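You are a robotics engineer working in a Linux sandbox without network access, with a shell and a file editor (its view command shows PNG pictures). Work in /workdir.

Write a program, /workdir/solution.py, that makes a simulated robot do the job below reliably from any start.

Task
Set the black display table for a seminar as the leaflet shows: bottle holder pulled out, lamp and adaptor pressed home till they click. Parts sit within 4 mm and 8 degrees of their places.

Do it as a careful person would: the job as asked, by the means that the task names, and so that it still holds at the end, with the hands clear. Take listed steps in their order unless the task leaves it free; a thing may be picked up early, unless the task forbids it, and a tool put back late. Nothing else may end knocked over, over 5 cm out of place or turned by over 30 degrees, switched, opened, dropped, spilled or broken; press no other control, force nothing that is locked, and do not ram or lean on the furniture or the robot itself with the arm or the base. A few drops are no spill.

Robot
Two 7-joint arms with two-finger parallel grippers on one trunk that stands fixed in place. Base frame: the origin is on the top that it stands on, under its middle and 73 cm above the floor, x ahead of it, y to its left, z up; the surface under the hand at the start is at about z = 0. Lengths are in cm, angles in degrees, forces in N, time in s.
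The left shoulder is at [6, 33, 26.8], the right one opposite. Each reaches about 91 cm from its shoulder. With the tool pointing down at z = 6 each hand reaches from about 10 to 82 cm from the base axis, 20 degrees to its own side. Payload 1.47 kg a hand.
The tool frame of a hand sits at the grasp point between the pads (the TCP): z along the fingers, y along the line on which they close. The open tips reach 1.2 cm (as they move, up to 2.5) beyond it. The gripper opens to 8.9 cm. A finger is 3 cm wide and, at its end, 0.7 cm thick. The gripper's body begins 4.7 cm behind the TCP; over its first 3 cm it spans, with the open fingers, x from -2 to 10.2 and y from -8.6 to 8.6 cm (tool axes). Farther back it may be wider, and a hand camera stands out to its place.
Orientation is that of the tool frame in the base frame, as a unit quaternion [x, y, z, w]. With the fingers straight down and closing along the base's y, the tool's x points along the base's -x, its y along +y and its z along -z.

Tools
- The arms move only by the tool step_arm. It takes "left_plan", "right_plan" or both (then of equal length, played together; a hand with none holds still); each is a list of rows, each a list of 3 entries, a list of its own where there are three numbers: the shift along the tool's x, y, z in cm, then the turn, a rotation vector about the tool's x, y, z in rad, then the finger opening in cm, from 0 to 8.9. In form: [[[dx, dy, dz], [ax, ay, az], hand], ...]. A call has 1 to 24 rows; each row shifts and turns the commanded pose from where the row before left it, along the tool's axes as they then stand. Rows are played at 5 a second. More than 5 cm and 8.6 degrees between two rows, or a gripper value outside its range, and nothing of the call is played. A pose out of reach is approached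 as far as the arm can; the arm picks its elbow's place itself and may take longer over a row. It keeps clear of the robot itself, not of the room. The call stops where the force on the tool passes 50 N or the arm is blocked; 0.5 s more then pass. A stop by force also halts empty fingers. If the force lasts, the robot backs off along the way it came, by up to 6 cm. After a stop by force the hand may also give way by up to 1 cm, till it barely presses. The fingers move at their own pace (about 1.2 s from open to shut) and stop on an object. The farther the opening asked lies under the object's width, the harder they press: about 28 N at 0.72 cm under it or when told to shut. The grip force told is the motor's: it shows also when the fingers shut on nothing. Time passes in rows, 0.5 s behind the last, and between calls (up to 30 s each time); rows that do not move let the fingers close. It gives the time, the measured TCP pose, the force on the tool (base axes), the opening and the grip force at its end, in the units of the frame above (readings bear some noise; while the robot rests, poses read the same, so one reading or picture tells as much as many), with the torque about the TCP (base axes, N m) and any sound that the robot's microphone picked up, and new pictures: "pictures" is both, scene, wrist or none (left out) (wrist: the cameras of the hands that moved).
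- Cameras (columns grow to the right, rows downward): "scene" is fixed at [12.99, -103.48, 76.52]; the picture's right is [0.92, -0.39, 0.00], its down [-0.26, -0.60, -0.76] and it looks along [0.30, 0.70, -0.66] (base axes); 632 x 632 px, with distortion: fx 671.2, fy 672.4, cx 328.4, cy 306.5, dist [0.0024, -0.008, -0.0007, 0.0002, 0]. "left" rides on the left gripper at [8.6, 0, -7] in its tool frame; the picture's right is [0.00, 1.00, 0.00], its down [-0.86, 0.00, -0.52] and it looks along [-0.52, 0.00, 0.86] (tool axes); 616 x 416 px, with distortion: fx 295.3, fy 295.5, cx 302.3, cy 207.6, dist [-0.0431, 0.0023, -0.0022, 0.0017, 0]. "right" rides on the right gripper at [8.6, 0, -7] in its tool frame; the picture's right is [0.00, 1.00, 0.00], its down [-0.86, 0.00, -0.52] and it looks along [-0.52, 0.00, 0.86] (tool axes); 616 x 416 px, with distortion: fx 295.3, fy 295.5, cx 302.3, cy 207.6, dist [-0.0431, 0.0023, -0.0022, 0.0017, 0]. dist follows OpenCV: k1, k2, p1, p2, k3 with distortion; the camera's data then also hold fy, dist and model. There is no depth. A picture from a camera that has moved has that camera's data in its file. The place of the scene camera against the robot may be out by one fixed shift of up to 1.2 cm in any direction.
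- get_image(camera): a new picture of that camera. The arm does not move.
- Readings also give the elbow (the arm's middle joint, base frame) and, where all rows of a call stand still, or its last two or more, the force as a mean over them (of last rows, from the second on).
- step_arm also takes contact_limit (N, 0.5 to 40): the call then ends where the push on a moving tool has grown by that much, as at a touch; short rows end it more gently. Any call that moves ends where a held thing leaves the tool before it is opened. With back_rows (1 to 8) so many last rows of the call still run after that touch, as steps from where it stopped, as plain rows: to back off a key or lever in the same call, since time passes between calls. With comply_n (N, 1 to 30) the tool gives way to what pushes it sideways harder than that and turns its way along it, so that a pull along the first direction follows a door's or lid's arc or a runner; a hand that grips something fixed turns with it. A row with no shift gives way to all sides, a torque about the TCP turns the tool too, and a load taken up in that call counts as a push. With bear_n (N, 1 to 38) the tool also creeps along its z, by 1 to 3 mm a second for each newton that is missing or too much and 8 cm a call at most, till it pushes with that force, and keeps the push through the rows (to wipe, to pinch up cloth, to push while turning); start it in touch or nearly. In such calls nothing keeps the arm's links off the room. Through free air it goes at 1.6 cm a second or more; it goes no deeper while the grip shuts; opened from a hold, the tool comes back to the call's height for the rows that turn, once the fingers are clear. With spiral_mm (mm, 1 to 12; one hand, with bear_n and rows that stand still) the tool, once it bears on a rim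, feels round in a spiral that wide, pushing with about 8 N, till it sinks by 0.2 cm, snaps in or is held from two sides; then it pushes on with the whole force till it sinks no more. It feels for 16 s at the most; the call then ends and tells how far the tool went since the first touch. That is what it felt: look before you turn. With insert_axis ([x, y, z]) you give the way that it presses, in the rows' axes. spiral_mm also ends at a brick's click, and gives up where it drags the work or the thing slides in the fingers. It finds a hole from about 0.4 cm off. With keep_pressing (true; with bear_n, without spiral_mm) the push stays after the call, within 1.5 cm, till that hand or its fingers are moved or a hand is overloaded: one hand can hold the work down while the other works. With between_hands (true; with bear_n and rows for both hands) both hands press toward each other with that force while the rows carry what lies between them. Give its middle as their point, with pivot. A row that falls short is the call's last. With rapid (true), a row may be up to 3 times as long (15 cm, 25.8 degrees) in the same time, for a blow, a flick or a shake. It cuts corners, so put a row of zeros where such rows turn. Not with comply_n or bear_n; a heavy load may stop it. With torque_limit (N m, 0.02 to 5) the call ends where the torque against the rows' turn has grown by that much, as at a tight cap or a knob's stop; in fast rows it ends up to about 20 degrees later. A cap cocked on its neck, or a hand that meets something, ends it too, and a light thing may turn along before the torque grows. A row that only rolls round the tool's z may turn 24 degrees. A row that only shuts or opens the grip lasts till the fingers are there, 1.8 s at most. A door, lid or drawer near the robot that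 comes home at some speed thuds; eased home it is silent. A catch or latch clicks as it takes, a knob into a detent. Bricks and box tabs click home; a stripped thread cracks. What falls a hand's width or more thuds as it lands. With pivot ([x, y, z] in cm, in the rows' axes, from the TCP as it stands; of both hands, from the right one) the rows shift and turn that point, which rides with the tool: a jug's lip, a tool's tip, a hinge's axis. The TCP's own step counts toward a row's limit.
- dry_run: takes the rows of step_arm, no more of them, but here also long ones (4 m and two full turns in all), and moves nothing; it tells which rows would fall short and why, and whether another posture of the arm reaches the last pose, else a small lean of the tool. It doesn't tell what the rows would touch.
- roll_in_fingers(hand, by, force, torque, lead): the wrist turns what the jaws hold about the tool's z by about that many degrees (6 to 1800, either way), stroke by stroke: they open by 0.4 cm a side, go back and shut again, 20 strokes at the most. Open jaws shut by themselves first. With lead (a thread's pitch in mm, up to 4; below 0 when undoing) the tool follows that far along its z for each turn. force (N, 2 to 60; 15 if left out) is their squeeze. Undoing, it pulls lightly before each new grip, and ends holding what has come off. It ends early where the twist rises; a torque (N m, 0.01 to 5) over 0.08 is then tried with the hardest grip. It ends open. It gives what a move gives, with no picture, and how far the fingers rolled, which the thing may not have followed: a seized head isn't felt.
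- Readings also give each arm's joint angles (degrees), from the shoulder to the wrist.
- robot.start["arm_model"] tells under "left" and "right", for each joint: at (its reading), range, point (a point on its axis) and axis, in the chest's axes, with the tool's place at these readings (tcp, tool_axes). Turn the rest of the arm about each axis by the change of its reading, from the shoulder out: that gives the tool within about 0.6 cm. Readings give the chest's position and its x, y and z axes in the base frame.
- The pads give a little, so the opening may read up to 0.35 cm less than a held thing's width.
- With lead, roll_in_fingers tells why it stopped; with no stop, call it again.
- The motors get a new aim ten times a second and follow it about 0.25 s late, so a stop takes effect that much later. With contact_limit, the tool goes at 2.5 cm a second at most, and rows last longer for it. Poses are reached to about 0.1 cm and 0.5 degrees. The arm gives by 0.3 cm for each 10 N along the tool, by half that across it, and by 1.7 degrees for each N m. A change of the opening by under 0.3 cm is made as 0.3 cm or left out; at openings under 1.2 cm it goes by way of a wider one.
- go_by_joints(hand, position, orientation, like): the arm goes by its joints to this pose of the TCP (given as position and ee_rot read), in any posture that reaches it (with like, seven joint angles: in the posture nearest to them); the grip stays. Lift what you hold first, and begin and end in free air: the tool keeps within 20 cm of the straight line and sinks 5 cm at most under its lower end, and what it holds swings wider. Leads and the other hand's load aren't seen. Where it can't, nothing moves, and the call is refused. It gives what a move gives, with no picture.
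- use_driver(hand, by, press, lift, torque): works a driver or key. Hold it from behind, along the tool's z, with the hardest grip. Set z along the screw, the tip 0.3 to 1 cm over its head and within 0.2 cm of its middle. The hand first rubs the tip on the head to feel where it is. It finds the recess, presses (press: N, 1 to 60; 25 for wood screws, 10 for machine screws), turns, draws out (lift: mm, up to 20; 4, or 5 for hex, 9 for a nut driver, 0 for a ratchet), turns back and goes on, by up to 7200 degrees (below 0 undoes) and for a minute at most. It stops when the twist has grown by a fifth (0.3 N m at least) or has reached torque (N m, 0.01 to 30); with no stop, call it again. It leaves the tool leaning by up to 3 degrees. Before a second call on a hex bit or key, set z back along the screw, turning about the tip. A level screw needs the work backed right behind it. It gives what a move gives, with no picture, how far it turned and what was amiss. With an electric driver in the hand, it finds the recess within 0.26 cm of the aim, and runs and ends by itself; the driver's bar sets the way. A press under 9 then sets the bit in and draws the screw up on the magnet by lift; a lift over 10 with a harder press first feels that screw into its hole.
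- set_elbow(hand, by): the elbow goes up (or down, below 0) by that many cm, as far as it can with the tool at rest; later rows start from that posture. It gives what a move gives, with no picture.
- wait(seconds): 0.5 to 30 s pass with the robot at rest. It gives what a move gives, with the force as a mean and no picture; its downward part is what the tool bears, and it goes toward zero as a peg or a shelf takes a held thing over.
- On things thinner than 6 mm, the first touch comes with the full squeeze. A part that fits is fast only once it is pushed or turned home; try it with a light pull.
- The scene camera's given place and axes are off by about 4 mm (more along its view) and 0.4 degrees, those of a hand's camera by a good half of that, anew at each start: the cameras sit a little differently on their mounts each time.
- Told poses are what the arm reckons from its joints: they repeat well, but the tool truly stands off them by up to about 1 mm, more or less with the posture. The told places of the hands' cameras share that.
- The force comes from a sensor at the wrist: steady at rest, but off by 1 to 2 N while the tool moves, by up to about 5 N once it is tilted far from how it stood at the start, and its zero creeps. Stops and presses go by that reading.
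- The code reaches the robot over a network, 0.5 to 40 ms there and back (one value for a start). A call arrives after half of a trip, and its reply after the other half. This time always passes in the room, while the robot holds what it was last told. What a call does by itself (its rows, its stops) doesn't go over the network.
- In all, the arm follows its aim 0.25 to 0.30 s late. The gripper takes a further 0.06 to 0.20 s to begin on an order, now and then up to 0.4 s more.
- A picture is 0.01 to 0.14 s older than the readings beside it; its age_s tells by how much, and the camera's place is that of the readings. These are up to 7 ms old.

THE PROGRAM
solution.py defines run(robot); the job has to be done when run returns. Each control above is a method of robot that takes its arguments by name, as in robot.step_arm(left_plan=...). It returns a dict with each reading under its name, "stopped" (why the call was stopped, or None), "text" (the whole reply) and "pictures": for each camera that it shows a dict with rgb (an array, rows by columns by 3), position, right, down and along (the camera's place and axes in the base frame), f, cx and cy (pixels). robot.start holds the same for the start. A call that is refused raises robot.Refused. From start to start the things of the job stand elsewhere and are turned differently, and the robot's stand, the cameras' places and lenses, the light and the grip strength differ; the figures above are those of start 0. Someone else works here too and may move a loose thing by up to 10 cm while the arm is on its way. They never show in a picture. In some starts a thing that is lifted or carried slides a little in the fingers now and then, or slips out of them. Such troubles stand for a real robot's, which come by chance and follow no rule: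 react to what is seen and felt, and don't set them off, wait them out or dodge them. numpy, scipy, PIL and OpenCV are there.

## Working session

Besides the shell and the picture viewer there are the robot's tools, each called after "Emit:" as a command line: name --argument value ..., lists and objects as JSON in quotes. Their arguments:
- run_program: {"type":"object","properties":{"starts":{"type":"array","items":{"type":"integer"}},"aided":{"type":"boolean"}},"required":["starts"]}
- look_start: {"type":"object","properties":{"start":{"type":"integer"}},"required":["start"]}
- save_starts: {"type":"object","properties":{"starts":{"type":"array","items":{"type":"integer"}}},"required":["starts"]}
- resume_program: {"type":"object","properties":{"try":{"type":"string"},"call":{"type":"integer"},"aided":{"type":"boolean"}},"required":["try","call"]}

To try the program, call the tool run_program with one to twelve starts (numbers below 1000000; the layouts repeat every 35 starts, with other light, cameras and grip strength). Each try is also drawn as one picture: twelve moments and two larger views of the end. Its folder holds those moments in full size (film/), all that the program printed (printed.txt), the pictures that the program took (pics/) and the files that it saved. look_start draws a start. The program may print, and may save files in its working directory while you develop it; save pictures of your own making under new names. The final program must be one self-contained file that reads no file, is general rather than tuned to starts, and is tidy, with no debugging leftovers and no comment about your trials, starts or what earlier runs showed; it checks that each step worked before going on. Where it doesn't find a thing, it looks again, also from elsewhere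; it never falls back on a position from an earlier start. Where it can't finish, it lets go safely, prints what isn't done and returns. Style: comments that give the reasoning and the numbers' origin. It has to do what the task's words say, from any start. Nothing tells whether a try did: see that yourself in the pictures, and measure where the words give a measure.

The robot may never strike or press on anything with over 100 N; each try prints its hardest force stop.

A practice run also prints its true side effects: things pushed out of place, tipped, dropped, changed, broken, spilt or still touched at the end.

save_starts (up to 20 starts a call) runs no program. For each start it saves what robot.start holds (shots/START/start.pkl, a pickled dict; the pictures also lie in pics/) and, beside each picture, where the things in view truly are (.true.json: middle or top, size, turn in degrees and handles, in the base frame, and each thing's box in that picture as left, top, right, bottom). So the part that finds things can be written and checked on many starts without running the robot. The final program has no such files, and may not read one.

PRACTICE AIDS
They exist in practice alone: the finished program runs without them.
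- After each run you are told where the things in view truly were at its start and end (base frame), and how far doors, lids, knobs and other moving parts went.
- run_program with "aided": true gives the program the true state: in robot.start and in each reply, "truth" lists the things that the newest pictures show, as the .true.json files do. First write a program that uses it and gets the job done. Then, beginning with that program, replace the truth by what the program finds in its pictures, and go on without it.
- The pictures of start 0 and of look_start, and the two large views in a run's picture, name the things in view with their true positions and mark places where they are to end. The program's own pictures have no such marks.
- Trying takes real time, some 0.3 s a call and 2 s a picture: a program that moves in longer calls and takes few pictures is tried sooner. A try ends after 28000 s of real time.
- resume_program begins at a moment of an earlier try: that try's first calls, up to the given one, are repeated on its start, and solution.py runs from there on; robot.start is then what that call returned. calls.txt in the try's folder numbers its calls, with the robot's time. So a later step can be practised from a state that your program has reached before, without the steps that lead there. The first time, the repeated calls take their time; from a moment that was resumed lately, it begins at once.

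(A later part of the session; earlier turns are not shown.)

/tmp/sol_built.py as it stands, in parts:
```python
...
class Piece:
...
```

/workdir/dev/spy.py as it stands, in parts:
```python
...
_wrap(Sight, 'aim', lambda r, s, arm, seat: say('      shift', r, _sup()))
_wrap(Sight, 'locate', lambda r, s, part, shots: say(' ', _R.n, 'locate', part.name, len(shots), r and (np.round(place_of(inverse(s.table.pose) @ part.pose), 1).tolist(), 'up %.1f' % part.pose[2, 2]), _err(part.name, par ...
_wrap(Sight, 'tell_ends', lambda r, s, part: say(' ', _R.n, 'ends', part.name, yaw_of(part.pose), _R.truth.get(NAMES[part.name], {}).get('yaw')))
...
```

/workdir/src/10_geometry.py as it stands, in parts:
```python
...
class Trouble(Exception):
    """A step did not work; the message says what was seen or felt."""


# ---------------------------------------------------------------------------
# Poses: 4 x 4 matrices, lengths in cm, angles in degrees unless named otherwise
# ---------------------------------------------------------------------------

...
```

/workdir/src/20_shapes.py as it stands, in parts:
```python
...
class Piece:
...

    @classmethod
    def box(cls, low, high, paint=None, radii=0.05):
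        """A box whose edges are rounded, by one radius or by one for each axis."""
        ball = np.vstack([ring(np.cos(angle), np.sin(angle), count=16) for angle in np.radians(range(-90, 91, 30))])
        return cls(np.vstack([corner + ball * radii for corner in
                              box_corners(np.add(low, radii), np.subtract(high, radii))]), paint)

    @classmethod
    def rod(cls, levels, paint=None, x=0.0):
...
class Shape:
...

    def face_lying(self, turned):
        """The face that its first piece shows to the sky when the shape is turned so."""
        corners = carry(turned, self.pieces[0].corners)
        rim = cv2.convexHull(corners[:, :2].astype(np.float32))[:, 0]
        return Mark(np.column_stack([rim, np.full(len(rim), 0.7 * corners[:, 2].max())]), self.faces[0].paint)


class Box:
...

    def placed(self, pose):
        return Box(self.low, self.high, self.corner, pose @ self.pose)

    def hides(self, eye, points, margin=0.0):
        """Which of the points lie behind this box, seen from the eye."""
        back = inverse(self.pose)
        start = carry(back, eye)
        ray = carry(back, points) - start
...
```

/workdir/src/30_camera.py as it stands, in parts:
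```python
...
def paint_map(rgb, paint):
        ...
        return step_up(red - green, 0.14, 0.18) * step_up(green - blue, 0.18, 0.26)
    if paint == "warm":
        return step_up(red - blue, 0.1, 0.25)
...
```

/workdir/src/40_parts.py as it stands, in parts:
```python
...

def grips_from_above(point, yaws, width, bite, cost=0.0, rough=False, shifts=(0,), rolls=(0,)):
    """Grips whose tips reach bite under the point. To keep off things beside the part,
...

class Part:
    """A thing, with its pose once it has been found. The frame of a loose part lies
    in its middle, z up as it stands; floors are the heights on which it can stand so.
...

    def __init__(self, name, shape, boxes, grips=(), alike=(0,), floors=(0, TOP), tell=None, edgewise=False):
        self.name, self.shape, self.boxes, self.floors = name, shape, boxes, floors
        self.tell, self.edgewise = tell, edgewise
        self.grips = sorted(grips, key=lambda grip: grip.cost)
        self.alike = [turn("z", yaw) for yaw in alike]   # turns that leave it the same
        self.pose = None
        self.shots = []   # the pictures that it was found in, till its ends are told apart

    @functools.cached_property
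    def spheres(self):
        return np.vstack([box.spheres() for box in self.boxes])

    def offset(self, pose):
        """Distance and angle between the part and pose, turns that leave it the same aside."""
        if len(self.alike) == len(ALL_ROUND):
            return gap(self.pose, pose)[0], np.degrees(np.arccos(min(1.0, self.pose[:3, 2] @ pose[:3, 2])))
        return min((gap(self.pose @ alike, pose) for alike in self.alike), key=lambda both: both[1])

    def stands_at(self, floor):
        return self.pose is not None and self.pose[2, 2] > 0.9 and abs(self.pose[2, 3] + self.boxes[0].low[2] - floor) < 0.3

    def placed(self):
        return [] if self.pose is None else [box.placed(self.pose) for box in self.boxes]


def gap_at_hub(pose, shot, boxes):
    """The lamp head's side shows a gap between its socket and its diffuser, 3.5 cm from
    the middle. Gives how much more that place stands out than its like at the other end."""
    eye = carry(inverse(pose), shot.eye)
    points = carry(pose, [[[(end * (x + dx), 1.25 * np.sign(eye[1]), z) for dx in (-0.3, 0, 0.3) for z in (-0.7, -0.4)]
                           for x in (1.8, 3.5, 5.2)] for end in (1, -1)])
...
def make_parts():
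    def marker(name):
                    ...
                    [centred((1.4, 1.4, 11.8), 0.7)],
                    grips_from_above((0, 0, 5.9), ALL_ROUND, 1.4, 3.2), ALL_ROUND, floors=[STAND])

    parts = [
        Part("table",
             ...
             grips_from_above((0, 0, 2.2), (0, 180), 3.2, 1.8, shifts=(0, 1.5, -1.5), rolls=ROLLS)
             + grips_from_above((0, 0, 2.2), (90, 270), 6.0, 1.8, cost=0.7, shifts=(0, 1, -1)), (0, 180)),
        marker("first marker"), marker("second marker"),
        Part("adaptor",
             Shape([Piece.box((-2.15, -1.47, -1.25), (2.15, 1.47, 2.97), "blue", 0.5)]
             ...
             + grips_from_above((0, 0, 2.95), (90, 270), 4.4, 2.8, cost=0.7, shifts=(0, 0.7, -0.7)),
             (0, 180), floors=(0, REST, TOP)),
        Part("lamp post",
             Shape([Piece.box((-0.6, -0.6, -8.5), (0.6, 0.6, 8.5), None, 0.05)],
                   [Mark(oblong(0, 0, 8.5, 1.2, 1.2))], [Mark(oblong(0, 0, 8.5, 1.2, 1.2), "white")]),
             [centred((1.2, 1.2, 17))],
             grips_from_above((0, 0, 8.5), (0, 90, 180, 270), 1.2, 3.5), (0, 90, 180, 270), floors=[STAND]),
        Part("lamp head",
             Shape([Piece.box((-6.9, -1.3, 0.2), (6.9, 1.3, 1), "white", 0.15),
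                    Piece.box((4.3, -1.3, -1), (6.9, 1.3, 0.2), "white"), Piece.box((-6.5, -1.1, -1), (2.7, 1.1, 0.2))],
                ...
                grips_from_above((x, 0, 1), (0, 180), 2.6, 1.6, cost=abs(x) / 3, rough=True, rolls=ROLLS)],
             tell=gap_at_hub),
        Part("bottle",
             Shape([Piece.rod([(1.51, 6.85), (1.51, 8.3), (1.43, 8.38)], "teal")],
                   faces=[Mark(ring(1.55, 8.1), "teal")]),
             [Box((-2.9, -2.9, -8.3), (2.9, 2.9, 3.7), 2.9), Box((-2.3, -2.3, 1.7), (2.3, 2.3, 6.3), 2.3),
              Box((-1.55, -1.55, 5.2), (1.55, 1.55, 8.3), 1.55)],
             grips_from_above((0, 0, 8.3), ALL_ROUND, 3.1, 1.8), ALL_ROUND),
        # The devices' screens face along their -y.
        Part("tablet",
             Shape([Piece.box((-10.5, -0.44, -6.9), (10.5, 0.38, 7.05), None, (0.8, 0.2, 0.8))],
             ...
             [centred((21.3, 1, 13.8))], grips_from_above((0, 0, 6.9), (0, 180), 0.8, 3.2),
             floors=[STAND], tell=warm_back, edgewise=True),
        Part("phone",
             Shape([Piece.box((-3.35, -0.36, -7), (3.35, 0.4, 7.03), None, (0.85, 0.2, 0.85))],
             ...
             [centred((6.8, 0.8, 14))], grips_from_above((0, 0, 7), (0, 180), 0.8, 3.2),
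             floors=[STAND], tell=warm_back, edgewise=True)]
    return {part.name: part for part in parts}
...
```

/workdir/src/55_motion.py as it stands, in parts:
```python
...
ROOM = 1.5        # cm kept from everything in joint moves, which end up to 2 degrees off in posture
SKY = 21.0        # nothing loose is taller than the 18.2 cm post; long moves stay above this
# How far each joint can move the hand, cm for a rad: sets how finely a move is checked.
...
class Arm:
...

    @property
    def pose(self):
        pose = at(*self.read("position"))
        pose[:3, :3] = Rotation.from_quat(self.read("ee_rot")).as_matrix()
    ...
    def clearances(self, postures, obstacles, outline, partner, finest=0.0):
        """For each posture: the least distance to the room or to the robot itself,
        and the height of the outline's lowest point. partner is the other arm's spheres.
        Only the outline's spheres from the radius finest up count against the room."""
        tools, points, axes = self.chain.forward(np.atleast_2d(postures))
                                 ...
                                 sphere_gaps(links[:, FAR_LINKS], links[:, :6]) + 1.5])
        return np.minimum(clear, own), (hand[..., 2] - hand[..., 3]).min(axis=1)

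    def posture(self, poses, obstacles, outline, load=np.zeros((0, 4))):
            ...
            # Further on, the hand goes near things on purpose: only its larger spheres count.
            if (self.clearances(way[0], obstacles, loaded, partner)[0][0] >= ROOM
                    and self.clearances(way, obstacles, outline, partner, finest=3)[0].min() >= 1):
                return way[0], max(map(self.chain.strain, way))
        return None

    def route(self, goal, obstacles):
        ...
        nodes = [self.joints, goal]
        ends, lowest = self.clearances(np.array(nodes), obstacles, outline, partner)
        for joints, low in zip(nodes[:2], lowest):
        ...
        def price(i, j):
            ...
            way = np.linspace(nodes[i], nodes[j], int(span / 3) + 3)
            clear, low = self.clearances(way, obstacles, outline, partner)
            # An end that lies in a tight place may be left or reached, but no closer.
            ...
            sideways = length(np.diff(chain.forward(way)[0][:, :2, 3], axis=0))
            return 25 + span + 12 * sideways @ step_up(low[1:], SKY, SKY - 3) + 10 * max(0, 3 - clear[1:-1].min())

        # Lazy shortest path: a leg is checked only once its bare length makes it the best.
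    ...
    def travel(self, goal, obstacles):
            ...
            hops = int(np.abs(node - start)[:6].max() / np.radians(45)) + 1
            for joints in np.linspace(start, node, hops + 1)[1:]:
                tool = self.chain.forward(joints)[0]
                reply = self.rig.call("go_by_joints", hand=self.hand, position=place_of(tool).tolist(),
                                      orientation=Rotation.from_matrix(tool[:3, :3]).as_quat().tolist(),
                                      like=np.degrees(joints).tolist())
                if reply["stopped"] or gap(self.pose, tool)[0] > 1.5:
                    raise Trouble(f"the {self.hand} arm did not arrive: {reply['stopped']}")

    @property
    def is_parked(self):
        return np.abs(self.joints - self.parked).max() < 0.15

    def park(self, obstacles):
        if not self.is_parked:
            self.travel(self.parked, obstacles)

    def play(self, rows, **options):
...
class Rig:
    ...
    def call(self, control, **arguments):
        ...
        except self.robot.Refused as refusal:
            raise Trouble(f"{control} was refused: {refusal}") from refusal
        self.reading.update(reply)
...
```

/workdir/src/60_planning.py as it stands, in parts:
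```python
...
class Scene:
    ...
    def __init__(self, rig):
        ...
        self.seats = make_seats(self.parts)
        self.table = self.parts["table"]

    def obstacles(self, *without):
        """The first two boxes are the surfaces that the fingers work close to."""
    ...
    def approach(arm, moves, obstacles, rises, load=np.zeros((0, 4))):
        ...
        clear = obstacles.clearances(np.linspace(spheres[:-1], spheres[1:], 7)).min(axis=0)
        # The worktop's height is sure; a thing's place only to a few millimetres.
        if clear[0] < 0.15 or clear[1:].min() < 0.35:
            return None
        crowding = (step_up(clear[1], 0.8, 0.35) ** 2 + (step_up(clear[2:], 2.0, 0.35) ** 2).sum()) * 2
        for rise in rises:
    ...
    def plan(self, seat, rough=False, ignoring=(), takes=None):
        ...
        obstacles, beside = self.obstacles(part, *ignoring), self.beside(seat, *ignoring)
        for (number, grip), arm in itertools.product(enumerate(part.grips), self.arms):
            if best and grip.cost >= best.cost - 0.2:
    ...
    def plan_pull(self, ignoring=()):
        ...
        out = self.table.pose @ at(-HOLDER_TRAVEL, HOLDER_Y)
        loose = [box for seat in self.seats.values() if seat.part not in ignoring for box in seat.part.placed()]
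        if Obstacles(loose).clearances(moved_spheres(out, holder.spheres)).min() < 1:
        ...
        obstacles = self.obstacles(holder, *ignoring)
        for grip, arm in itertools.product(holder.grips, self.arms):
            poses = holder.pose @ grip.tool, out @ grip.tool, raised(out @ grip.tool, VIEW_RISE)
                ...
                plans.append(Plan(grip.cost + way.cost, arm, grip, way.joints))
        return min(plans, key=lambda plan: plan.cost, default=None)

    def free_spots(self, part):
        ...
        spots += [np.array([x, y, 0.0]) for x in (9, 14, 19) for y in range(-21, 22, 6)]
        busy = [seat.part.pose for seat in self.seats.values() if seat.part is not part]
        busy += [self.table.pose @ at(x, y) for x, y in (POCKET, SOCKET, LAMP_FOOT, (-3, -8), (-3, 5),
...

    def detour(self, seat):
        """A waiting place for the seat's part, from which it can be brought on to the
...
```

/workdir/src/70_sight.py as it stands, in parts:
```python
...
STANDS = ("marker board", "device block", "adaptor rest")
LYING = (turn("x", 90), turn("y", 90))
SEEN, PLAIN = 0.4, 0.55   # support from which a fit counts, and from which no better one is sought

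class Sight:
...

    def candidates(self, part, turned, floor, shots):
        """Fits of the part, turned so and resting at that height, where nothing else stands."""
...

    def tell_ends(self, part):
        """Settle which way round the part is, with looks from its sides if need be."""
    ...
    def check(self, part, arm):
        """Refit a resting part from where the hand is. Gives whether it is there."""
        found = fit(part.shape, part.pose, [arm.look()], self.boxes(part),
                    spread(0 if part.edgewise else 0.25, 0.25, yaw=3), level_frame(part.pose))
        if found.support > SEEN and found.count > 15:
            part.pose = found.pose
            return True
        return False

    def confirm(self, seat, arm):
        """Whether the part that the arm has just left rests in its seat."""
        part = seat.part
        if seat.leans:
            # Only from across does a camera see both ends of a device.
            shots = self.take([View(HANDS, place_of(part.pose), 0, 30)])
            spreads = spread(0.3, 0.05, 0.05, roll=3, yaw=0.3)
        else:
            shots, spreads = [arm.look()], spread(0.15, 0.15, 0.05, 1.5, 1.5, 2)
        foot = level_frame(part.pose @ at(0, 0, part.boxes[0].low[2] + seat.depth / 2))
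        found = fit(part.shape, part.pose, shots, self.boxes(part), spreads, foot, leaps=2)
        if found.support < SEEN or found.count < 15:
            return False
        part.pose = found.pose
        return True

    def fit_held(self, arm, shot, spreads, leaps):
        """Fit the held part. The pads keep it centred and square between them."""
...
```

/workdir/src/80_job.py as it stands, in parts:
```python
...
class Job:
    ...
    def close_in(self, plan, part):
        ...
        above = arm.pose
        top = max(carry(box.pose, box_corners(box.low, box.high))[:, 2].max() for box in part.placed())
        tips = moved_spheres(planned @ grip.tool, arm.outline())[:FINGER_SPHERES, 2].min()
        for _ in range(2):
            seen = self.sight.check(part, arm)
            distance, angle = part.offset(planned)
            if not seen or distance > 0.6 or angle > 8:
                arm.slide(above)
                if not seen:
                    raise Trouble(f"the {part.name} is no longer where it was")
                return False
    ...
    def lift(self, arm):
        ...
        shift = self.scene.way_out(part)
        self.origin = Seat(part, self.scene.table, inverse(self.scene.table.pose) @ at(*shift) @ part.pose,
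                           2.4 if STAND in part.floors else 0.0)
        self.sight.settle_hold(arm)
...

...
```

```bash
cd /workdir/dev && export OMP_NUM_THREADS=1 OPENBLAS_NUM_THREADS=1 && python3 - <<'E'
from nd import *
R=Run('016_start102')
for n in (300,302,303,304,322,323,324,325):
    c=R.C[n]; r=c[2]; print(n,c[0],r['right_position'],r['right_wrist_force'],r['right_opening'],r['stopped'] and r['stopped'][:70])
R.restore(R.notes[0]); ims=[]
for n in [k for k in R.pics if 177<=k<=216]:
    sh=R.shot(n); p=np.array([13,-15.7,2.9])
    if sh.sees(p)[0]: ims.append(overlay(sh,[],[],(p,110),1.5))
for n in (301,326): ims.append(overlay(R.shot(n),[],[],([24.7,-24.5,1.5],110),1.5))
mont(ims,'/workdir/v/a.png',4)
E
cd ..; for d in runs/01[56]_*; do echo $d $(grep -E "^ +[0-9]+ hand" $d/log.txt | sed -E 's/.*moved \[([^]]*)\] ang ([0-9.]+) err \[([^]]*)\].*/\1|\2|\3/' | awk -F'[|,]' '{if ($3>0.3||$3<-0.3||$7>0.3||$7<-0.3) printf "(%s ang %s err %s %s) ", $3,$4,$5,$7}'); done
```

```text
300 wait [23.14, -21.96, 6.4] [1.6, -0.4, 4.2] 5.59 None
302 step_arm [23.18, -22.02, 6.34] [2.8, -0.2, 6.8] 5.59 None
303 step_arm [23.07, -22.22, 5.81] [-0.2, -0.5, 0.0] 5.59 stopped in row 3 (right hand): the force on the tool changed by as muc
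304 step_arm [23.14, -22.01, 11.38] [0.0, -0.3, 0.1] 5.59 None
322 step_arm [23.12, -22.18, 6.31] [-0.1, -0.5, -0.1] 5.59 None
323 step_arm [23.13, -22.1, 3.85] [-0.2, -0.3, 0.1] 5.59 None
324 step_arm [23.12, -22.1, 3.86] [-0.1, -0.4, 0.6] 4.4 None
325 wait [23.12, -22.1, 3.86] [0.0, -0.2, 0.5] 4.4 None
runs/015_start47 ( 1.31 ang 0.2 err -0.16 0.28)
runs/015_start61 ( -0.45 ang 2.97 err -0.4 0.34) ( -0.03 ang 0.42 err -0.34 0.33) ( -0.02 ang 0.76 err -0.41 0.36) ( 0.31 ang 0.42 err -0.51 0.35)
runs/015_start67
runs/016_start102
runs/016_start71
runs/016_start80
runs/016_start81
runs/016_start82
runs/016_start88 ( 0.36 ang 1.57 err 0.06 -0.04)
```

View /workdir/v/a.png

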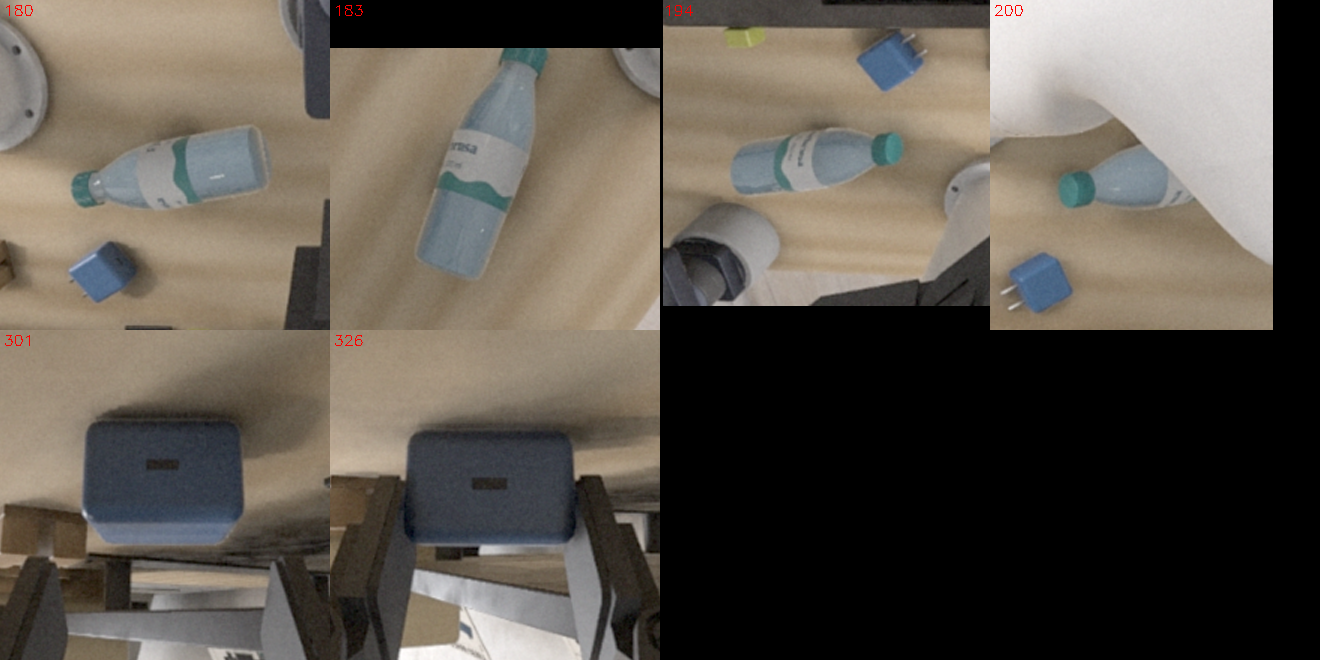

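```bash
cd /workdir/dev && export OMP_NUM_THREADS=1 OPENBLAS_NUM_THREADS=1 && cat > t16.py <<'E'
from refine import *
R=Run('016_start102'); R.restore(R.notes[0]); data=[]
for n in (180,183,194):
    sh=R.shot(n); t=[t for t in sh.truth if t['name']=='small bottle'][0]; print(t); data.append(sh)
f=lambda r,z1,r2,z2,r3,z3,b: Sh([P.rod([(1.51,6.85),(1.51,8.3),(1.43,8.38)],'teal'),P.rod([(r-b,-8.3),(r,-8.3+b),(r,z1),(r2,z2),(r3,z3),(1.25,6.85)])])
x=np.array([2.9,1.5,2.5,3.7,1.8,5.4,.4])
best=max((S.fit(f(*x),S.flat(*t['centre'][:2],yaw,2.9)@S.turn('x',90),data,[],S.spread(.3,.3,yaw=3)) for yaw in range(0,360,8)),key=lambda f:f.support)
print(best.support,S.place_of(best.pose),S.yaw_of(best.pose))
D=[(sh,best.pose,[],3) for sh in data]+samples(['bottle'],glob.glob('/workdir/runs/016_start82')+glob.glob('/workdir/runs/015_start61'),False)[::2]
b=s0=score(f(*x),D)
for step in (.3,.15,.08,.04):
    for i in list(range(len(x)))*2:
        for sg in (1,-1):
            y=x.copy(); y[i]+=sg*step; v=score(f(*y),D)
            if v>b: b,x=v,y; break
print(s0,b,x)
mont([overlay(sh,[(f(*x),T,(0,0,255))],[],(S.carry(T,[0,0,2]),110 if w>1 else 165),1.8 if w>1 else 1.2) for sh,T,_,w in D[:6]],'/workdir/v/a.png',3)
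for sh in data:
    px=S.pick(sh.smooth*sh.camera.gain,sh.project(S.carry(best.pose,[(0,1.5,z) for z in (-7,-5,-3,0,4,5.5)]))); L=np.log(px+6); print((L[:,2]-L[:,0]).round(2),px[:,1].round())
E
python3 t16.py
```

```text
{'name': 'small bottle', 'centre': [13.7, -15.3, 2.9], 'size': [5.8, 5.8, 16.6], 'yaw': 11.0, 'tilt': 90, 'foot_top_z': [-0.8, 6.6]}
{'name': 'small bottle', 'centre': [13.7, -15.3, 2.9], 'size': [5.8, 5.8, 16.6], 'yaw': 11.0, 'tilt': 90, 'foot_top_z': [-0.8, 6.6]}
{'name': 'small bottle', 'centre': [13.7, -15.3, 2.9], 'size': [5.8, 5.8, 16.6], 'yaw': 11.0, 'tilt': 90, 'foot_top_z': [-0.8, 6.6]}
0.7647468334649483 [ 13.75 -15.4    2.9 ] 10.74838915035788
0.550467256838954 0.560830800159799 [2.9  1.73 2.5  3.63 1.8  5.4  0.55]
[0.31 0.31 0.33 0.09 0.25 0.18] [135. 136. 135. 159. 150. 139.]
[0.31 0.3  0.31 0.07 0.28 0.21] [114. 121. 117. 151. 125. 125.]
[0.3  0.32 0.13 0.14 0.28 0.27] [134. 133. 166. 152. 138. 136.]
```

View /workdir/v/a.png

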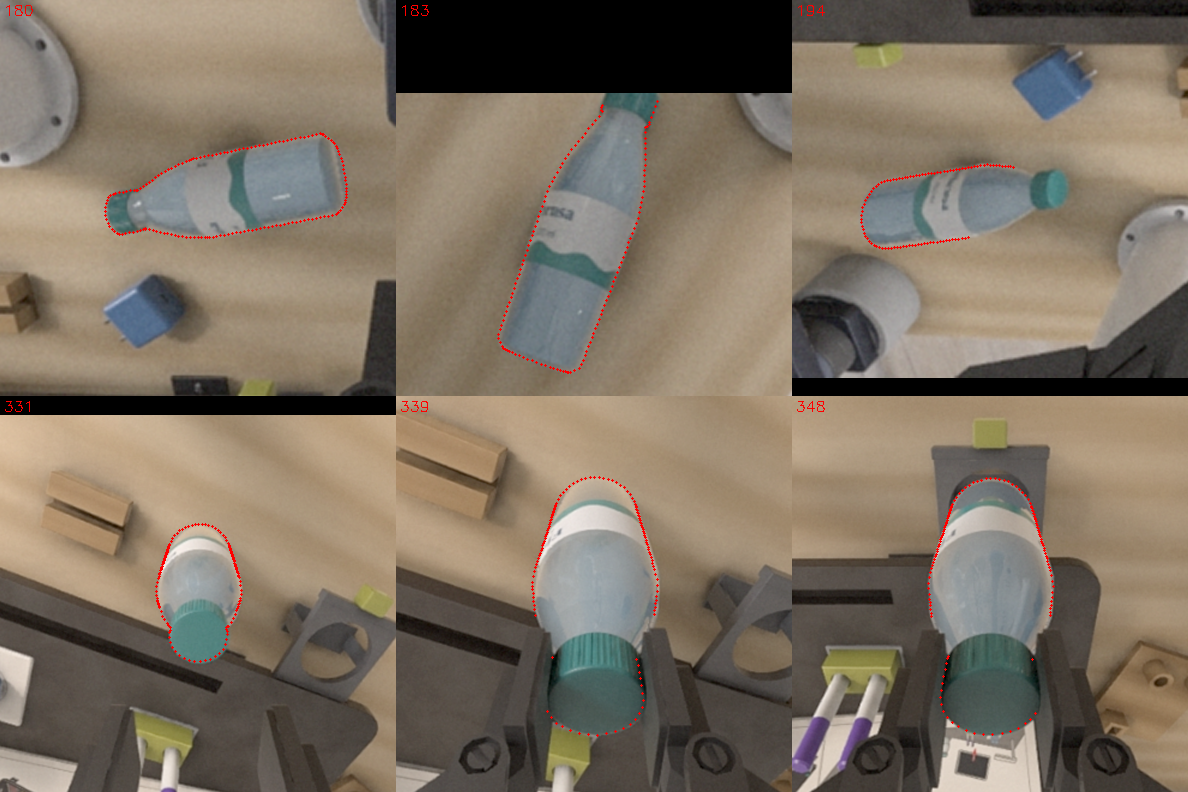

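```bash
cd /workdir/dev && python3 - <<'E'
from ed import sub
sub('20_shapes.py',
'''    def face_lying(self, turned):
        """The face that its first piece shows to the sky when the shape is turned so."""
        corners = carry(turned, self.pieces[0].corners)
        rim = cv2.convexHull(corners[:, :2].astype(np.float32))[:, 0]
        return Mark(np.column_stack([rim, np.full(len(rim), 0.7 * corners[:, 2].max())]), self.faces[0].paint)
''','''    def faces_lying(self, turned, paints):
        """The faces that it shows to the sky when it is turned so; paints has its pieces' colours."""
        faces = []
        for paint in dict.fromkeys(paints):
            corners = carry(turned, np.vstack([piece.corners for piece, own in zip(self.pieces, paints) if own == paint]))
            rim = cv2.convexHull(corners[:, :2].astype(np.float32))[:, 0]
            faces.append(Mark(np.column_stack([rim, np.full(len(rim), 0.7 * corners[:, 2].max())]), paint))
        return faces
''',
'''    def placed(self, pose):
        return Box(self.low, self.high, self.corner, pose @ self.pose)
''','''    def placed(self, pose):
        return Box(self.low, self.high, self.corner, pose @ self.pose)

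    @property
    def corners(self):
        return carry(self.pose, box_corners(self.low, self.high))
''')
sub('30_camera.py','''    if paint == "warm":''','''    if paint == "water":
        return step_up(blue - red, 0.05, 0.2)
    if paint == "warm":''')
sub('40_parts.py',
'''class Part:
    """A thing, with''','''# A way for a part to rest: how it is then turned, the height of its middle,
# the faces that it shows to the sky, and the grips that take it so.
Stance = collections.namedtuple("Stance", "turned level faces grips")
ON_SIDE, ON_OTHER_SIDE, ON_EDGE, UPSIDE_DOWN = turn("x", 90), turn("x", -90), turn("y", 90), turn("x", 180)


class Part:
    """A thing, with''',
'''    def __init__(self, name, shape, boxes, grips=(), alike=(0,), floors=(0, TOP), tell=None, edgewise=False):
        self.name, self.shape, self.boxes, self.floors = name, shape, boxes, floors
        self.tell, self.edgewise = tell, edgewise
        self.grips = sorted(grips, key=lambda grip: grip.cost)
        self.alike = [turn("z", yaw) for yaw in alike]   # turns that leave it the same
        self.pose = None
        self.shots = []   # the pictures that it was found in, till its ends are told apart
''','''    def __init__(self, name, shape, boxes, grips=(), alike=(0,), floors=(0, TOP), tell=None, edgewise=False):
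        self.name, self.shape, self.boxes, self.floors = name, shape, boxes, floors
        self.tell, self.edgewise = tell, edgewise
        self.stances = [Stance(np.eye(4), -boxes[0].low[2], shape and shape.faces, sorted(grips, key=cost_of))]
        self.alike = [turn("z", yaw) for yaw in alike]   # turns that leave it the same
        self.pose = None
        self.stand = None   # its pose in its wooden stand, once it has been taken from there
        self.shots = []     # the pictures that it was found in, till its ends are told apart

    def may_lie(self, turns, paints, points):
        """Add stances in which it may land after a fall. It is then taken at one of the
        points, with the tips 0.25 cm over the surface, or as deep as the fingers go."""
        for turned in turns:
            corners = self.boxes[0].placed(turned).corners
            size, grips = np.ptp(corners, axis=0), []
            for point, (width, yaws) in itertools.product(carry(turned, points), [(size[1], (0, 180)), (size[0], (90, 270))]):
                # A finger under its foot would be in the way at its seat; a flat part has no foot.
                across = abs((turn("z", yaws[0])[:3, 1] @ turned[:3, :3])[2]) < 0.5 or width <= size.min()
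                if across and width < WIDE - SPARE:
                    grips += grips_from_above((*point[:2], corners[:, 2].max()), yaws, width, min(size[2] - 0.25, 4.2),
                                              cost=1, rough=self.edgewise)
            self.stances.append(Stance(turned, -corners[:, 2].min(), self.shape.faces_lying(turned, paints), sorted(
                (grip._replace(tool=inverse(turned) @ grip.tool) for grip in grips), key=cost_of)))
        return self

    @property
    def stance(self):
        return max(self.stances, key=lambda stance: max(
            (self.pose @ alike)[2, :3] @ stance.turned[2, :3] for alike in self.alike))
''',
'''grips_from_above((0, 0, 5.9), ALL_ROUND, 1.4, 3.2), ALL_ROUND, floors=[STAND])
''','''grips_from_above((0, 0, 5.9), ALL_ROUND, 1.4, 3.2), ALL_ROUND, floors=[STAND]
                    ).may_lie([ON_SIDE], ["purple", "white"], [(0, 0, 3)])
''',
'''cost=0.7, shifts=(0, 1, -1)), (0, 180)),
''','''cost=0.7, shifts=(0, 1, -1)), (0, 180)
             ).may_lie([ON_SIDE, ON_EDGE, UPSIDE_DOWN], ["green"], [(0, 0, 0.9), (0, 0, 1.6)]),
''',
'''             (0, 180), floors=(0, REST, TOP)),
''','''             (0, 180), floors=(0, REST, TOP)
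             ).may_lie([ON_SIDE, ON_EDGE, UPSIDE_DOWN], ["blue"], [(0, 0, 0.5), (0, 0, 1.3)]),
''',
'''(0, 90, 180, 270), floors=[STAND]),
''','''(0, 90, 180, 270), floors=[STAND]
             ).may_lie([ON_SIDE], ["white"], [(0, 0, 3)]),
''',
'''             tell=gap_at_hub),
''','''             tell=gap_at_hub
             ).may_lie([ON_SIDE, ON_OTHER_SIDE, ON_EDGE, UPSIDE_DOWN], ["white"] * 3, [(1.5, 0, 0), (-4.5, 0, 0)]),
''',
'''             Shape([Piece.rod([(1.51, 6.85), (1.51, 8.3), (1.43, 8.38)], "teal")],
                   faces=[Mark(ring(1.55, 8.1), "teal")]),
''','''             Shape([Piece.rod([(1.51, 6.85), (1.51, 8.3), (1.43, 8.38)], "teal"),
                    Piece.rod([(2.35, -8.3), (2.9, -7.75), (2.9, 1.7), (2.5, 3.6), (1.8, 5.4), (1.25, 6.85)])],
                   [Mark(ring(1.51, 6.85), "teal", normal=None)], [Mark(ring(1.55, 8.1), "teal")]),
''',
'''ALL_ROUND, 3.1, 1.8), ALL_ROUND),
''','''ALL_ROUND, 3.1, 1.8), ALL_ROUND
             ).may_lie([ON_SIDE], ["teal", "water"], [(0, 0, -0.5), (0, 0, 1)]),
''',
'''             floors=[STAND], tell=warm_back, edgewise=True)]''','''             floors=[STAND], tell=warm_back, edgewise=True
             ).may_lie([ON_SIDE], ["red"], [(0, 0, 1.5)]).may_lie([ON_OTHER_SIDE], ["black"], [(0, 0, 1.5)])]''',
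'''def grips_from_above(''','''def cost_of(option):
    return option.cost


def grips_from_above(''',
'''    @property
    def pose(self):
        """Where the hand brings''','''    @classmethod
    def stop(cls, part, table, pose):
        """A place for the part to wait: its wooden stand, or just a surface."""
        return cls(part, table, inverse(table.pose) @ pose, 2.4 if pose is part.stand else 0.0)

    @property
    def pose(self):
        """Where the hand brings''')
sub('55_motion.py',
'''        """For each posture: the least distance to the room or to the robot itself,
        and the height of the outline's lowest point. partner is the other arm's spheres.
''','''        """For each posture: the least distance to the room or to the robot itself, that to the
        robot alone, and the height of the outline's lowest point. partner is the other arm's spheres.
''',
"return np.minimum(clear, own), (hand","return np.minimum(clear, own), own, (hand",
'''            if (self.clearances(way[0], obstacles, loaded, partner)[0][0] >= ROOM
                    and self.clearances(way, obstacles, outline, partner, finest=3)[0].min() >= 1):
                return way[0], max(map(self.chain.strain, way))
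''','''            clear, own, _ = self.clearances(way, obstacles, outline, partner, finest=3)
            if clear.min() >= 1 and self.clearances(way[0], obstacles, loaded, partner)[0][0] >= ROOM:
                return way[0], max(map(self.chain.strain, way)) + 1.5 * step_up(own.min(), SHY, 1)
''',
"ends, lowest = self.clearances","ends, _, lowest = self.clearances",
"clear, low = self.clearances(way, obstacles, outline, partner)","clear, own, low = self.clearances(way, obstacles, outline, partner)",
'''            return 25 + span + 12 * sideways @ step_up(low[1:], SKY, SKY - 3) + 10 * max(0, 3 - clear[1:-1].min())
''','''            return (25 + span + 12 * sideways @ step_up(low[1:], SKY, SKY - 3)
                    + 10 * max(0, 3 - clear[1:-1].min()) + 15 * max(0, SHY - own[1:-1].min()))
''',
"SKY = 21.0 ","SHY = 5.0         # the robot may refuse a joint move that comes nearer than this to its own parts\nSKY = 21.0 ",
'''            for joints in np.linspace(start, node, hops + 1)[1:]:
                tool = self.chain.forward(joints)[0]
                reply = self.rig.call("go_by_joints", hand=self.hand, position=place_of(tool).tolist(),
                                      orientation=Rotation.from_matrix(tool[:3, :3]).as_quat().tolist(),
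                                      like=np.degrees(joints).tolist())
                if reply["stopped"] or gap(self.pose, tool)[0] > 1.5:
                    raise Trouble(f"the {self.hand} arm did not arrive: {reply['stopped']}")
''','''            for joints in np.linspace(start, node, hops + 1)[1:]:
                self.hop(joints)

    def hop(self, joints):
        """One straight joint move. If the robot will not make it, rows trace the same line."""
        tool = self.chain.forward(joints)[0]
        try:
            stopped = self.rig.call("go_by_joints", hand=self.hand, position=place_of(tool).tolist(),
                                    orientation=Rotation.from_matrix(tool[:3, :3]).as_quat().tolist(),
                                    like=np.degrees(joints).tolist())["stopped"]
        except Refusal:
            count = int(np.degrees(np.abs(joints - self.joints)).max() / 6) + 2
            stopped = self.slide(*self.chain.forward(np.linspace(self.joints, joints, count)[1:])[0])
        if stopped or gap(self.pose, tool)[0] > 1.5:
            raise Trouble(f"the {self.hand} arm did not arrive: {stopped}")
''',
'raise Trouble(f"{control} was refused','raise Refusal(f"{control} was refused')
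sub('10_geometry.py','''    """A step did not work; the message says what was seen or felt."""
''','''    """A step did not work; the message says what was seen or felt."""


class Refusal(Trouble):
    """The robot would not make a move."""
''')
sub('60_planning.py',
"        if clear[0] < 0.15 or clear[1:].min() < 0.35:\n            return None\n        crowding = (step_up(clear[1], 0.8, 0.35) ** 2",
"        if clear[:2].min() < 0.15 or clear[2:].min() < 0.35:\n            return None\n        crowding = (step_up(clear[1], 0.8, 0.15) ** 2",
"# The worktop's height is sure; a thing's","# The surfaces' heights are sure; a thing's",
"enumerate(part.grips)","enumerate(part.stance.grips)",
"itertools.product(holder.grips,","itertools.product(holder.stance.grips,",
"return min(plans, key=lambda plan: plan.cost, default=None)","return min(plans, key=cost_of, default=None)")
s=open('/workdir/src/60_planning.py').read()
s=s[:s.index("    def detour(self, seat):")]+'''    def stops(self, part, stances):
        """Seats at which the part could wait in one of these stances, spot by spot."""
        if STAND in part.floors:
            # Thin parts do not stand by themselves.
            if part.stand is not None and not part.stands_at(STAND):
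                stop = Seat.stop(part, self.table, part.stand)
                yield [stop, Seat(part, self.table, stop.home @ turn("z", 180), stop.depth)]
            return
        obstacles = self.obstacles(part)
        for x, y, z in self.free_spots(part):
            poses = [flat(x, y, yaw, z + stance.level) @ stance.turned for stance in stances
                     for yaw in (range(0, 360, 45) if len(part.alike) < 4 else [0])]
            yield [Seat.stop(part, self.table, pose) for pose in poses
                   if obstacles.clearances(moved_spheres(raised(pose, 1.5), part.spheres)).min() > 1.4]

    def detour(self, seat):
        """A waiting place for the seat's part, from which it can be brought on to the
        seat. Gives the cost of both moves and that place as a Seat, or None.
        A part that is upside down takes two quarter turns: it is first laid on its side."""
        part, takes, best, tried = seat.part, {}, None, 0
        here, overturned = part.pose, part.pose[2, 2] < -0.5
        stances = [stance for stance in part.stances if abs(stance.turned[2, 2]) < 0.5] if overturned else part.stances[:1]
        for stops in self.stops(part, stances):
            for stop in stops:
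                first = self.plan(stop, rough=True, takes=takes)
                if not first or (best and first.cost >= best[0]):
                    continue
                part.pose = stop.pose
                second = first if overturned else self.plan(seat)
                part.pose, tried = here, tried + 1
                if second and (not best or first.cost + second.cost < best[0]):
                    best = first.cost + second.cost, stop
            if tried >= (3 if best else 12):
                break
        return best
'''
open('/workdir/src/60_planning.py','w').write(s)

s=open('/workdir/src/70_sight.py').read()
a=s.index("    def candidates(self"); b=s.index("    def tell_ends(")
s=s[:a]+'''    def guesses(self, part, stance, shots):
        """Poses that the part may have in this stance, each with its merit."""
        upright = stance is part.stances[0]
        outline = np.vstack([face.corners for face in stance.faces]) * [1, 1, 0]
        # The outline is tried in turns that move its ends by 0.6 cm.
        yaws = np.arange(0, min(180, 360 / len(part.alike)) if upright else 360, np.degrees(0.6 / length(outline).max()))
        # A square face does not tell to which side of it the rest of a lying part is.
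        middle = outline.mean(axis=0)
        sides = [at(*middle) @ turn("z", yaw) @ at(*-middle) @ stance.turned
                 for yaw in ([0] if upright else range(0, 360, 90 if np.ptp(outline, axis=0).max() < 8 else 180))]
        for floor in part.floors if upright else (0, TOP):
            for pose, merit in sightings(stance.faces, yaws, REACH.placed(self.table.pose), floor + stance.level,
                                         shots, self.boxes(part)):
                yield from ((pose @ side, merit) for side in sides)
        if upright and part.name == "lamp post":
            # It is thin and grey, and easily missed; but it shares a board with the markers.
            yield from ((board @ at(*POST_ON_BOARD, STAND + stance.level - board[2, 3]), 0.7) for board in self.boards())

    def locate(self, part, shots, fallen=False):
        """Find the part in these pictures. Unless it may have fallen, it is taken
        to stand if so it plainly can."""
        part.pose, part.shots, boxes, fits = None, shots, self.boxes(part), []
        others = Obstacles(self.boxes(part, *(self.parts[name] for name in STANDS if part.name not in STANDS)))
        for stance in part.stances:
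            for pose, merit in self.guesses(part, stance, shots):
                found = fit(part.shape, pose, shots, boxes, spread(0.5, 0.5, yaw=5))
                if fallen and found.support < 0.7:
                    # It may rest against something.
                    tilted = fit(part.shape, found.pose, shots, boxes, spread(0.5, 0.5, 0.7, 6, 6, 4), leaps=3)
                    found = tilted if tilted.support > found.support + 0.12 else found
                # Pale edges lie about everywhere, so a lying part has to show plainly.
                if (found.support > (SEEN if found.pose[2, 2] > 0.99 else PLAIN) and found.count > 100
                        and others.clearances(moved_spheres(found.pose, part.spheres)).min() > -0.4):
                    fits.append((found.support * merit, found))
            if not fallen and any(found.support > PLAIN for _, found in fits):
                break
        if fits:
            # Of the fits at the likeliest place, the one that explains the most edges.
            likeliest = max(fits, key=lambda both: both[0])[1].pose
            part.pose = max((found for _, found in fits if gap(found.pose, likeliest)[0] < 2.5),
                            key=lambda found: (found.support - 0.35) * found.count).pose
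        return bool(fits)

    def missing(self, shots, parts):
        """Those of the parts that these pictures should show in their places, and do not."""
        fits = [(part, fit(part.shape, part.pose, shots, self.boxes(part), spread(0.3, 0.3, yaw=3)))
                for part in parts if part.pose is not None]
        return [part for part, found in fits if found.count > 60 and found.support < 0.25]

    def search(self, parts, shots=(), fallen=False):
        """Look for the parts from more and more sides: where they were, then all over."""
        shots, rounds = list(shots), [TOUR[:4], TOUR[4:]]
        rounds += [[view._replace(yaw=view.yaw + 50, pitch=5) for view in views] for views in rounds]
        for part in parts:
            if part.pose is not None:
                x, y, _ = place_of(inverse(self.table.pose) @ part.pose)
                rounds.insert(0, [View(HANDS, (x, y, 4), yaw, 36) for yaw in (0, 90, 180, 270)])
                part.pose = None
        for views in rounds:
            if parts:
                shots += self.take(views, self.table.pose)
                # What moved one part may have moved others.
                parts = parts + self.missing(shots, self.scene.loose)
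                for part in parts:
                    part.pose = None
                parts = [part for part in parts if not self.locate(part, shots, fallen)]
        if parts:
            raise Trouble(f"the {parts[0].name} is not to be seen")
        self.place_stands()
        for part in self.scene.loose:
            if part.tell and part.shots and part.stance is part.stances[0]:
                self.tell_ends(part)

'''+s[b:]
s=s.replace('''LYING = (turn("x", 90), turn("y", 90))\n''','')
s=s.replace('''        if found.support > SEEN and found.count > 15:
            part.pose = found.pose
            return True
        return False
''','''        if found.support > SEEN and found.count > 15:
            part.pose = found.pose
        return found.support > SEEN or found.count <= 15
''').replace('''Gives whether it is there."""
        found = fit(part.shape, part.pose, [arm.look()], self.boxes(part),
                    spread(0 if part.edgewise else''','''Gives False if it is seen to be gone."""
        found = fit(part.shape, part.pose, [arm.look()], self.boxes(part),
                    spread(0 if part.edgewise and part.stands_at(STAND) else''')
a=s.index("    def confirm("); b=s.index("    def fit_held(")
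s=s[:a]+'''    def confirm(self, seat, arm):
        """Whether the part that the arm has just left rests in its seat. Failing a good
        view from where the hand is, it looks from across; a device shows both ends only so."""
        part, shots = seat.part, [] if seat.leans else [arm.look()]
        spreads = spread(0.3, 0.05, 0.05, roll=3, yaw=0.3) if seat.leans else spread(0.15, 0.15, 0.05, 1.5, 1.5, 2)
        foot = level_frame(part.pose @ at(0, 0, part.boxes[0].low[2] + seat.depth / 2))
        for yaw in (None, 0, 180):
            if yaw is not None:
                shots += self.take([View(HANDS, place_of(part.pose), yaw, 30)])
            found = fit(part.shape, part.pose, shots, self.boxes(part), spreads, foot, leaps=2)
            if found.support > SEEN and found.count > 15:
                part.pose = found.pose
                return True
        return False

'''+s[b:]
open('/workdir/src/70_sight.py','w').write(s)
sub('60_planning.py','''        self.table = self.parts["table"]
''','''        self.table = self.parts["table"]
        self.loose = [seat.part for seat in self.seats.values()]
''',
"        loose = [box for seat in self.seats.values() if seat.part not in ignoring for box in seat.part.placed()]",
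"        loose = [box for part in self.loose if part not in ignoring for box in part.placed()]",
"busy = [seat.part.pose for seat in self.seats.values() if seat.part is not part]","busy = [other.pose for other in self.loose if other is not part]")
sub('80_job.py',
'''        self.origin = Seat(part, self.scene.table, inverse(self.scene.table.pose) @ at(*shift) @ part.pose,
                           2.4 if STAND in part.floors else 0.0)
''','''        if STAND in part.floors and part.stands_at(STAND):
            part.stand = part.pose
        self.origin = Seat.stop(part, self.scene.table, at(*shift) @ part.pose if shift.any() else part.pose)
''',
"top = max(carry(box.pose, box_corners(box.low, box.high))[:, 2].max() for box in part.placed())","top = max(box.corners[:, 2].max() for box in part.placed())",
'''        if plan is None or plan.cost > 2 * TIGHT:
            stop = self.scene.detour(seat)
            if stop and (plan is None or stop[0] < plan.cost - 2):
                self.put(self.take(stop[1], rough=True), stop[1])
''','''        for _ in range(2):
            stop = (plan is None or plan.cost > 2 * TIGHT) and self.scene.detour(seat)
            if not stop or (plan and plan.cost < stop[0] + 2):
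                break
            self.put(self.take(stop[1], rough=True), stop[1])
            plan = self.scene.plan(seat)
''',
"self.sight.search([self.busy])","self.sight.search([self.busy], fallen=True)")
sub('/workdir/dev/spy.py',"lambda r, s, part, shots: say(' ', _R.n, 'locate'","lambda r, s, part, shots, fallen=False: say(' ', _R.n, 'locate'",
"'up %.1f' % part.pose[2, 2])","'up', np.round(part.pose[2, :3], 2).tolist())")
E
cat > t17.py <<'E'
from nd import *
# offline: find a fallen part in the pictures n0..n1, then plan
R=Run(sys.argv[1]); name=sys.argv[2]; n0,n1=map(int,sys.argv[3:5])
note=[x for x in R.notes if x['n']<n0][-1]; R.restore(note); sc=R.sc
for a in sc.arms: a.held=None
shots=[R.shot(n) for n in R.pics if n0<=n<=n1]; part=sc.parts[name]; part.pose=None
print([t for s in shots for t in s.truth if t['name']==NAMES[name]][-1:])
t0=time.time(); print('missing',[p.name for p in R.si.missing(shots,sc.loose)],len(shots))
F=S.fit; log=[]
def spy(*a,**k): r=F(*a,**k); log.append(r); return r
S.fit=spy
ok=R.si.locate(part,shots,True); print(ok,ok and S.place_of(part.pose),ok and part.pose[2,:3],'%.0fs'%(time.time()-t0),len(log))
for f in sorted(log,key=lambda f:-f.support)[:6]: print('   %.2f %d'%f[1:],S.place_of(f.pose),f.pose[2,:3],round(S.yaw_of(f.pose)))
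if ok:
    t0=time.time(); p=sc.plan(sc.seats[name]); print('plan',p and (p.cost,p.arm.hand,p.grip.width,(part.pose@p.grip.tool)[:3,2]),'%.0fs'%(time.time()-t0))
    t0=time.time(); p=sc.detour(sc.seats[name]); print('detour',p and (p[0],S.place_of(p[1].pose)),'%.0fs'%(time.time()-t0))
E
export OMP_NUM_THREADS=1 OPENBLAS_NUM_THREADS=1; python3 t17.py 016_start102 bottle 177 186 & python3 t17.py 016_start88 adaptor 186 195 > /tmp/b.txt 2>&1; wait; cat /tmp/b.txt
```

```text
[{'name': 'small bottle', 'centre': [13.7, -15.3, 2.9], 'size': [5.8, 5.8, 16.6], 'yaw': 11.0, 'tilt': 90, 'foot_top_z': [-0.8, 6.6]}]
missing [] 3
True [ 13.69 -15.19   2.9 ] [0. 1. 0.] 6s 3
   0.74 380 [ 13.69 -15.19   2.9 ] [0. 1. 0.] 11
   0.23 330 [ 16.19 -20.82   3.54] [-0.02  0.99 -0.1 ] -165
   0.22 333 [ 16.04 -20.91   2.9 ] [-0.  1. -0.] -164
plan (np.float64(2.651580285631364), 'left', np.float64(5.8), array([ 0., -0., -1.])) 0s
detour (np.float64(1.6174254406001234), array([19. ,  9. ,  8.3])) 10s
[{'name': 'mains adaptor', 'centre': [2.8, -9.6, 1.5], 'size': [4.4, 3.0, 5.9], 'yaw': 144.0, 'tilt': 90, 'foot_top_z': [0.0, 3.0]}]
missing [] 3
True [ 2.96 -9.61  1.5 ] [0. 1. 0.] 13s 82
   0.87 244 [ 2.96 -9.61  1.5 ] [0. 1. 0.] -36
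   0.87 244 [ 2.96 -9.61  1.5 ] [0. 1. 0.] -36
   0.87 244 [ 2.96 -9.61  1.5 ] [0. 1. 0.] -36
   0.87 244 [ 2.96 -9.61  1.5 ] [0. 1. 0.] -36
   0.66 175 [ 1.9  -9.96  1.64] [ 0.09 -0.05 -0.99] -125
   0.66 175 [ 1.9  -9.96  1.64] [-0.11  0.05 -0.99] 55
plan None 1s
detour (np.float64(7.476870402482139), array([  9.  , -21.  ,   2.95])) 17s
```

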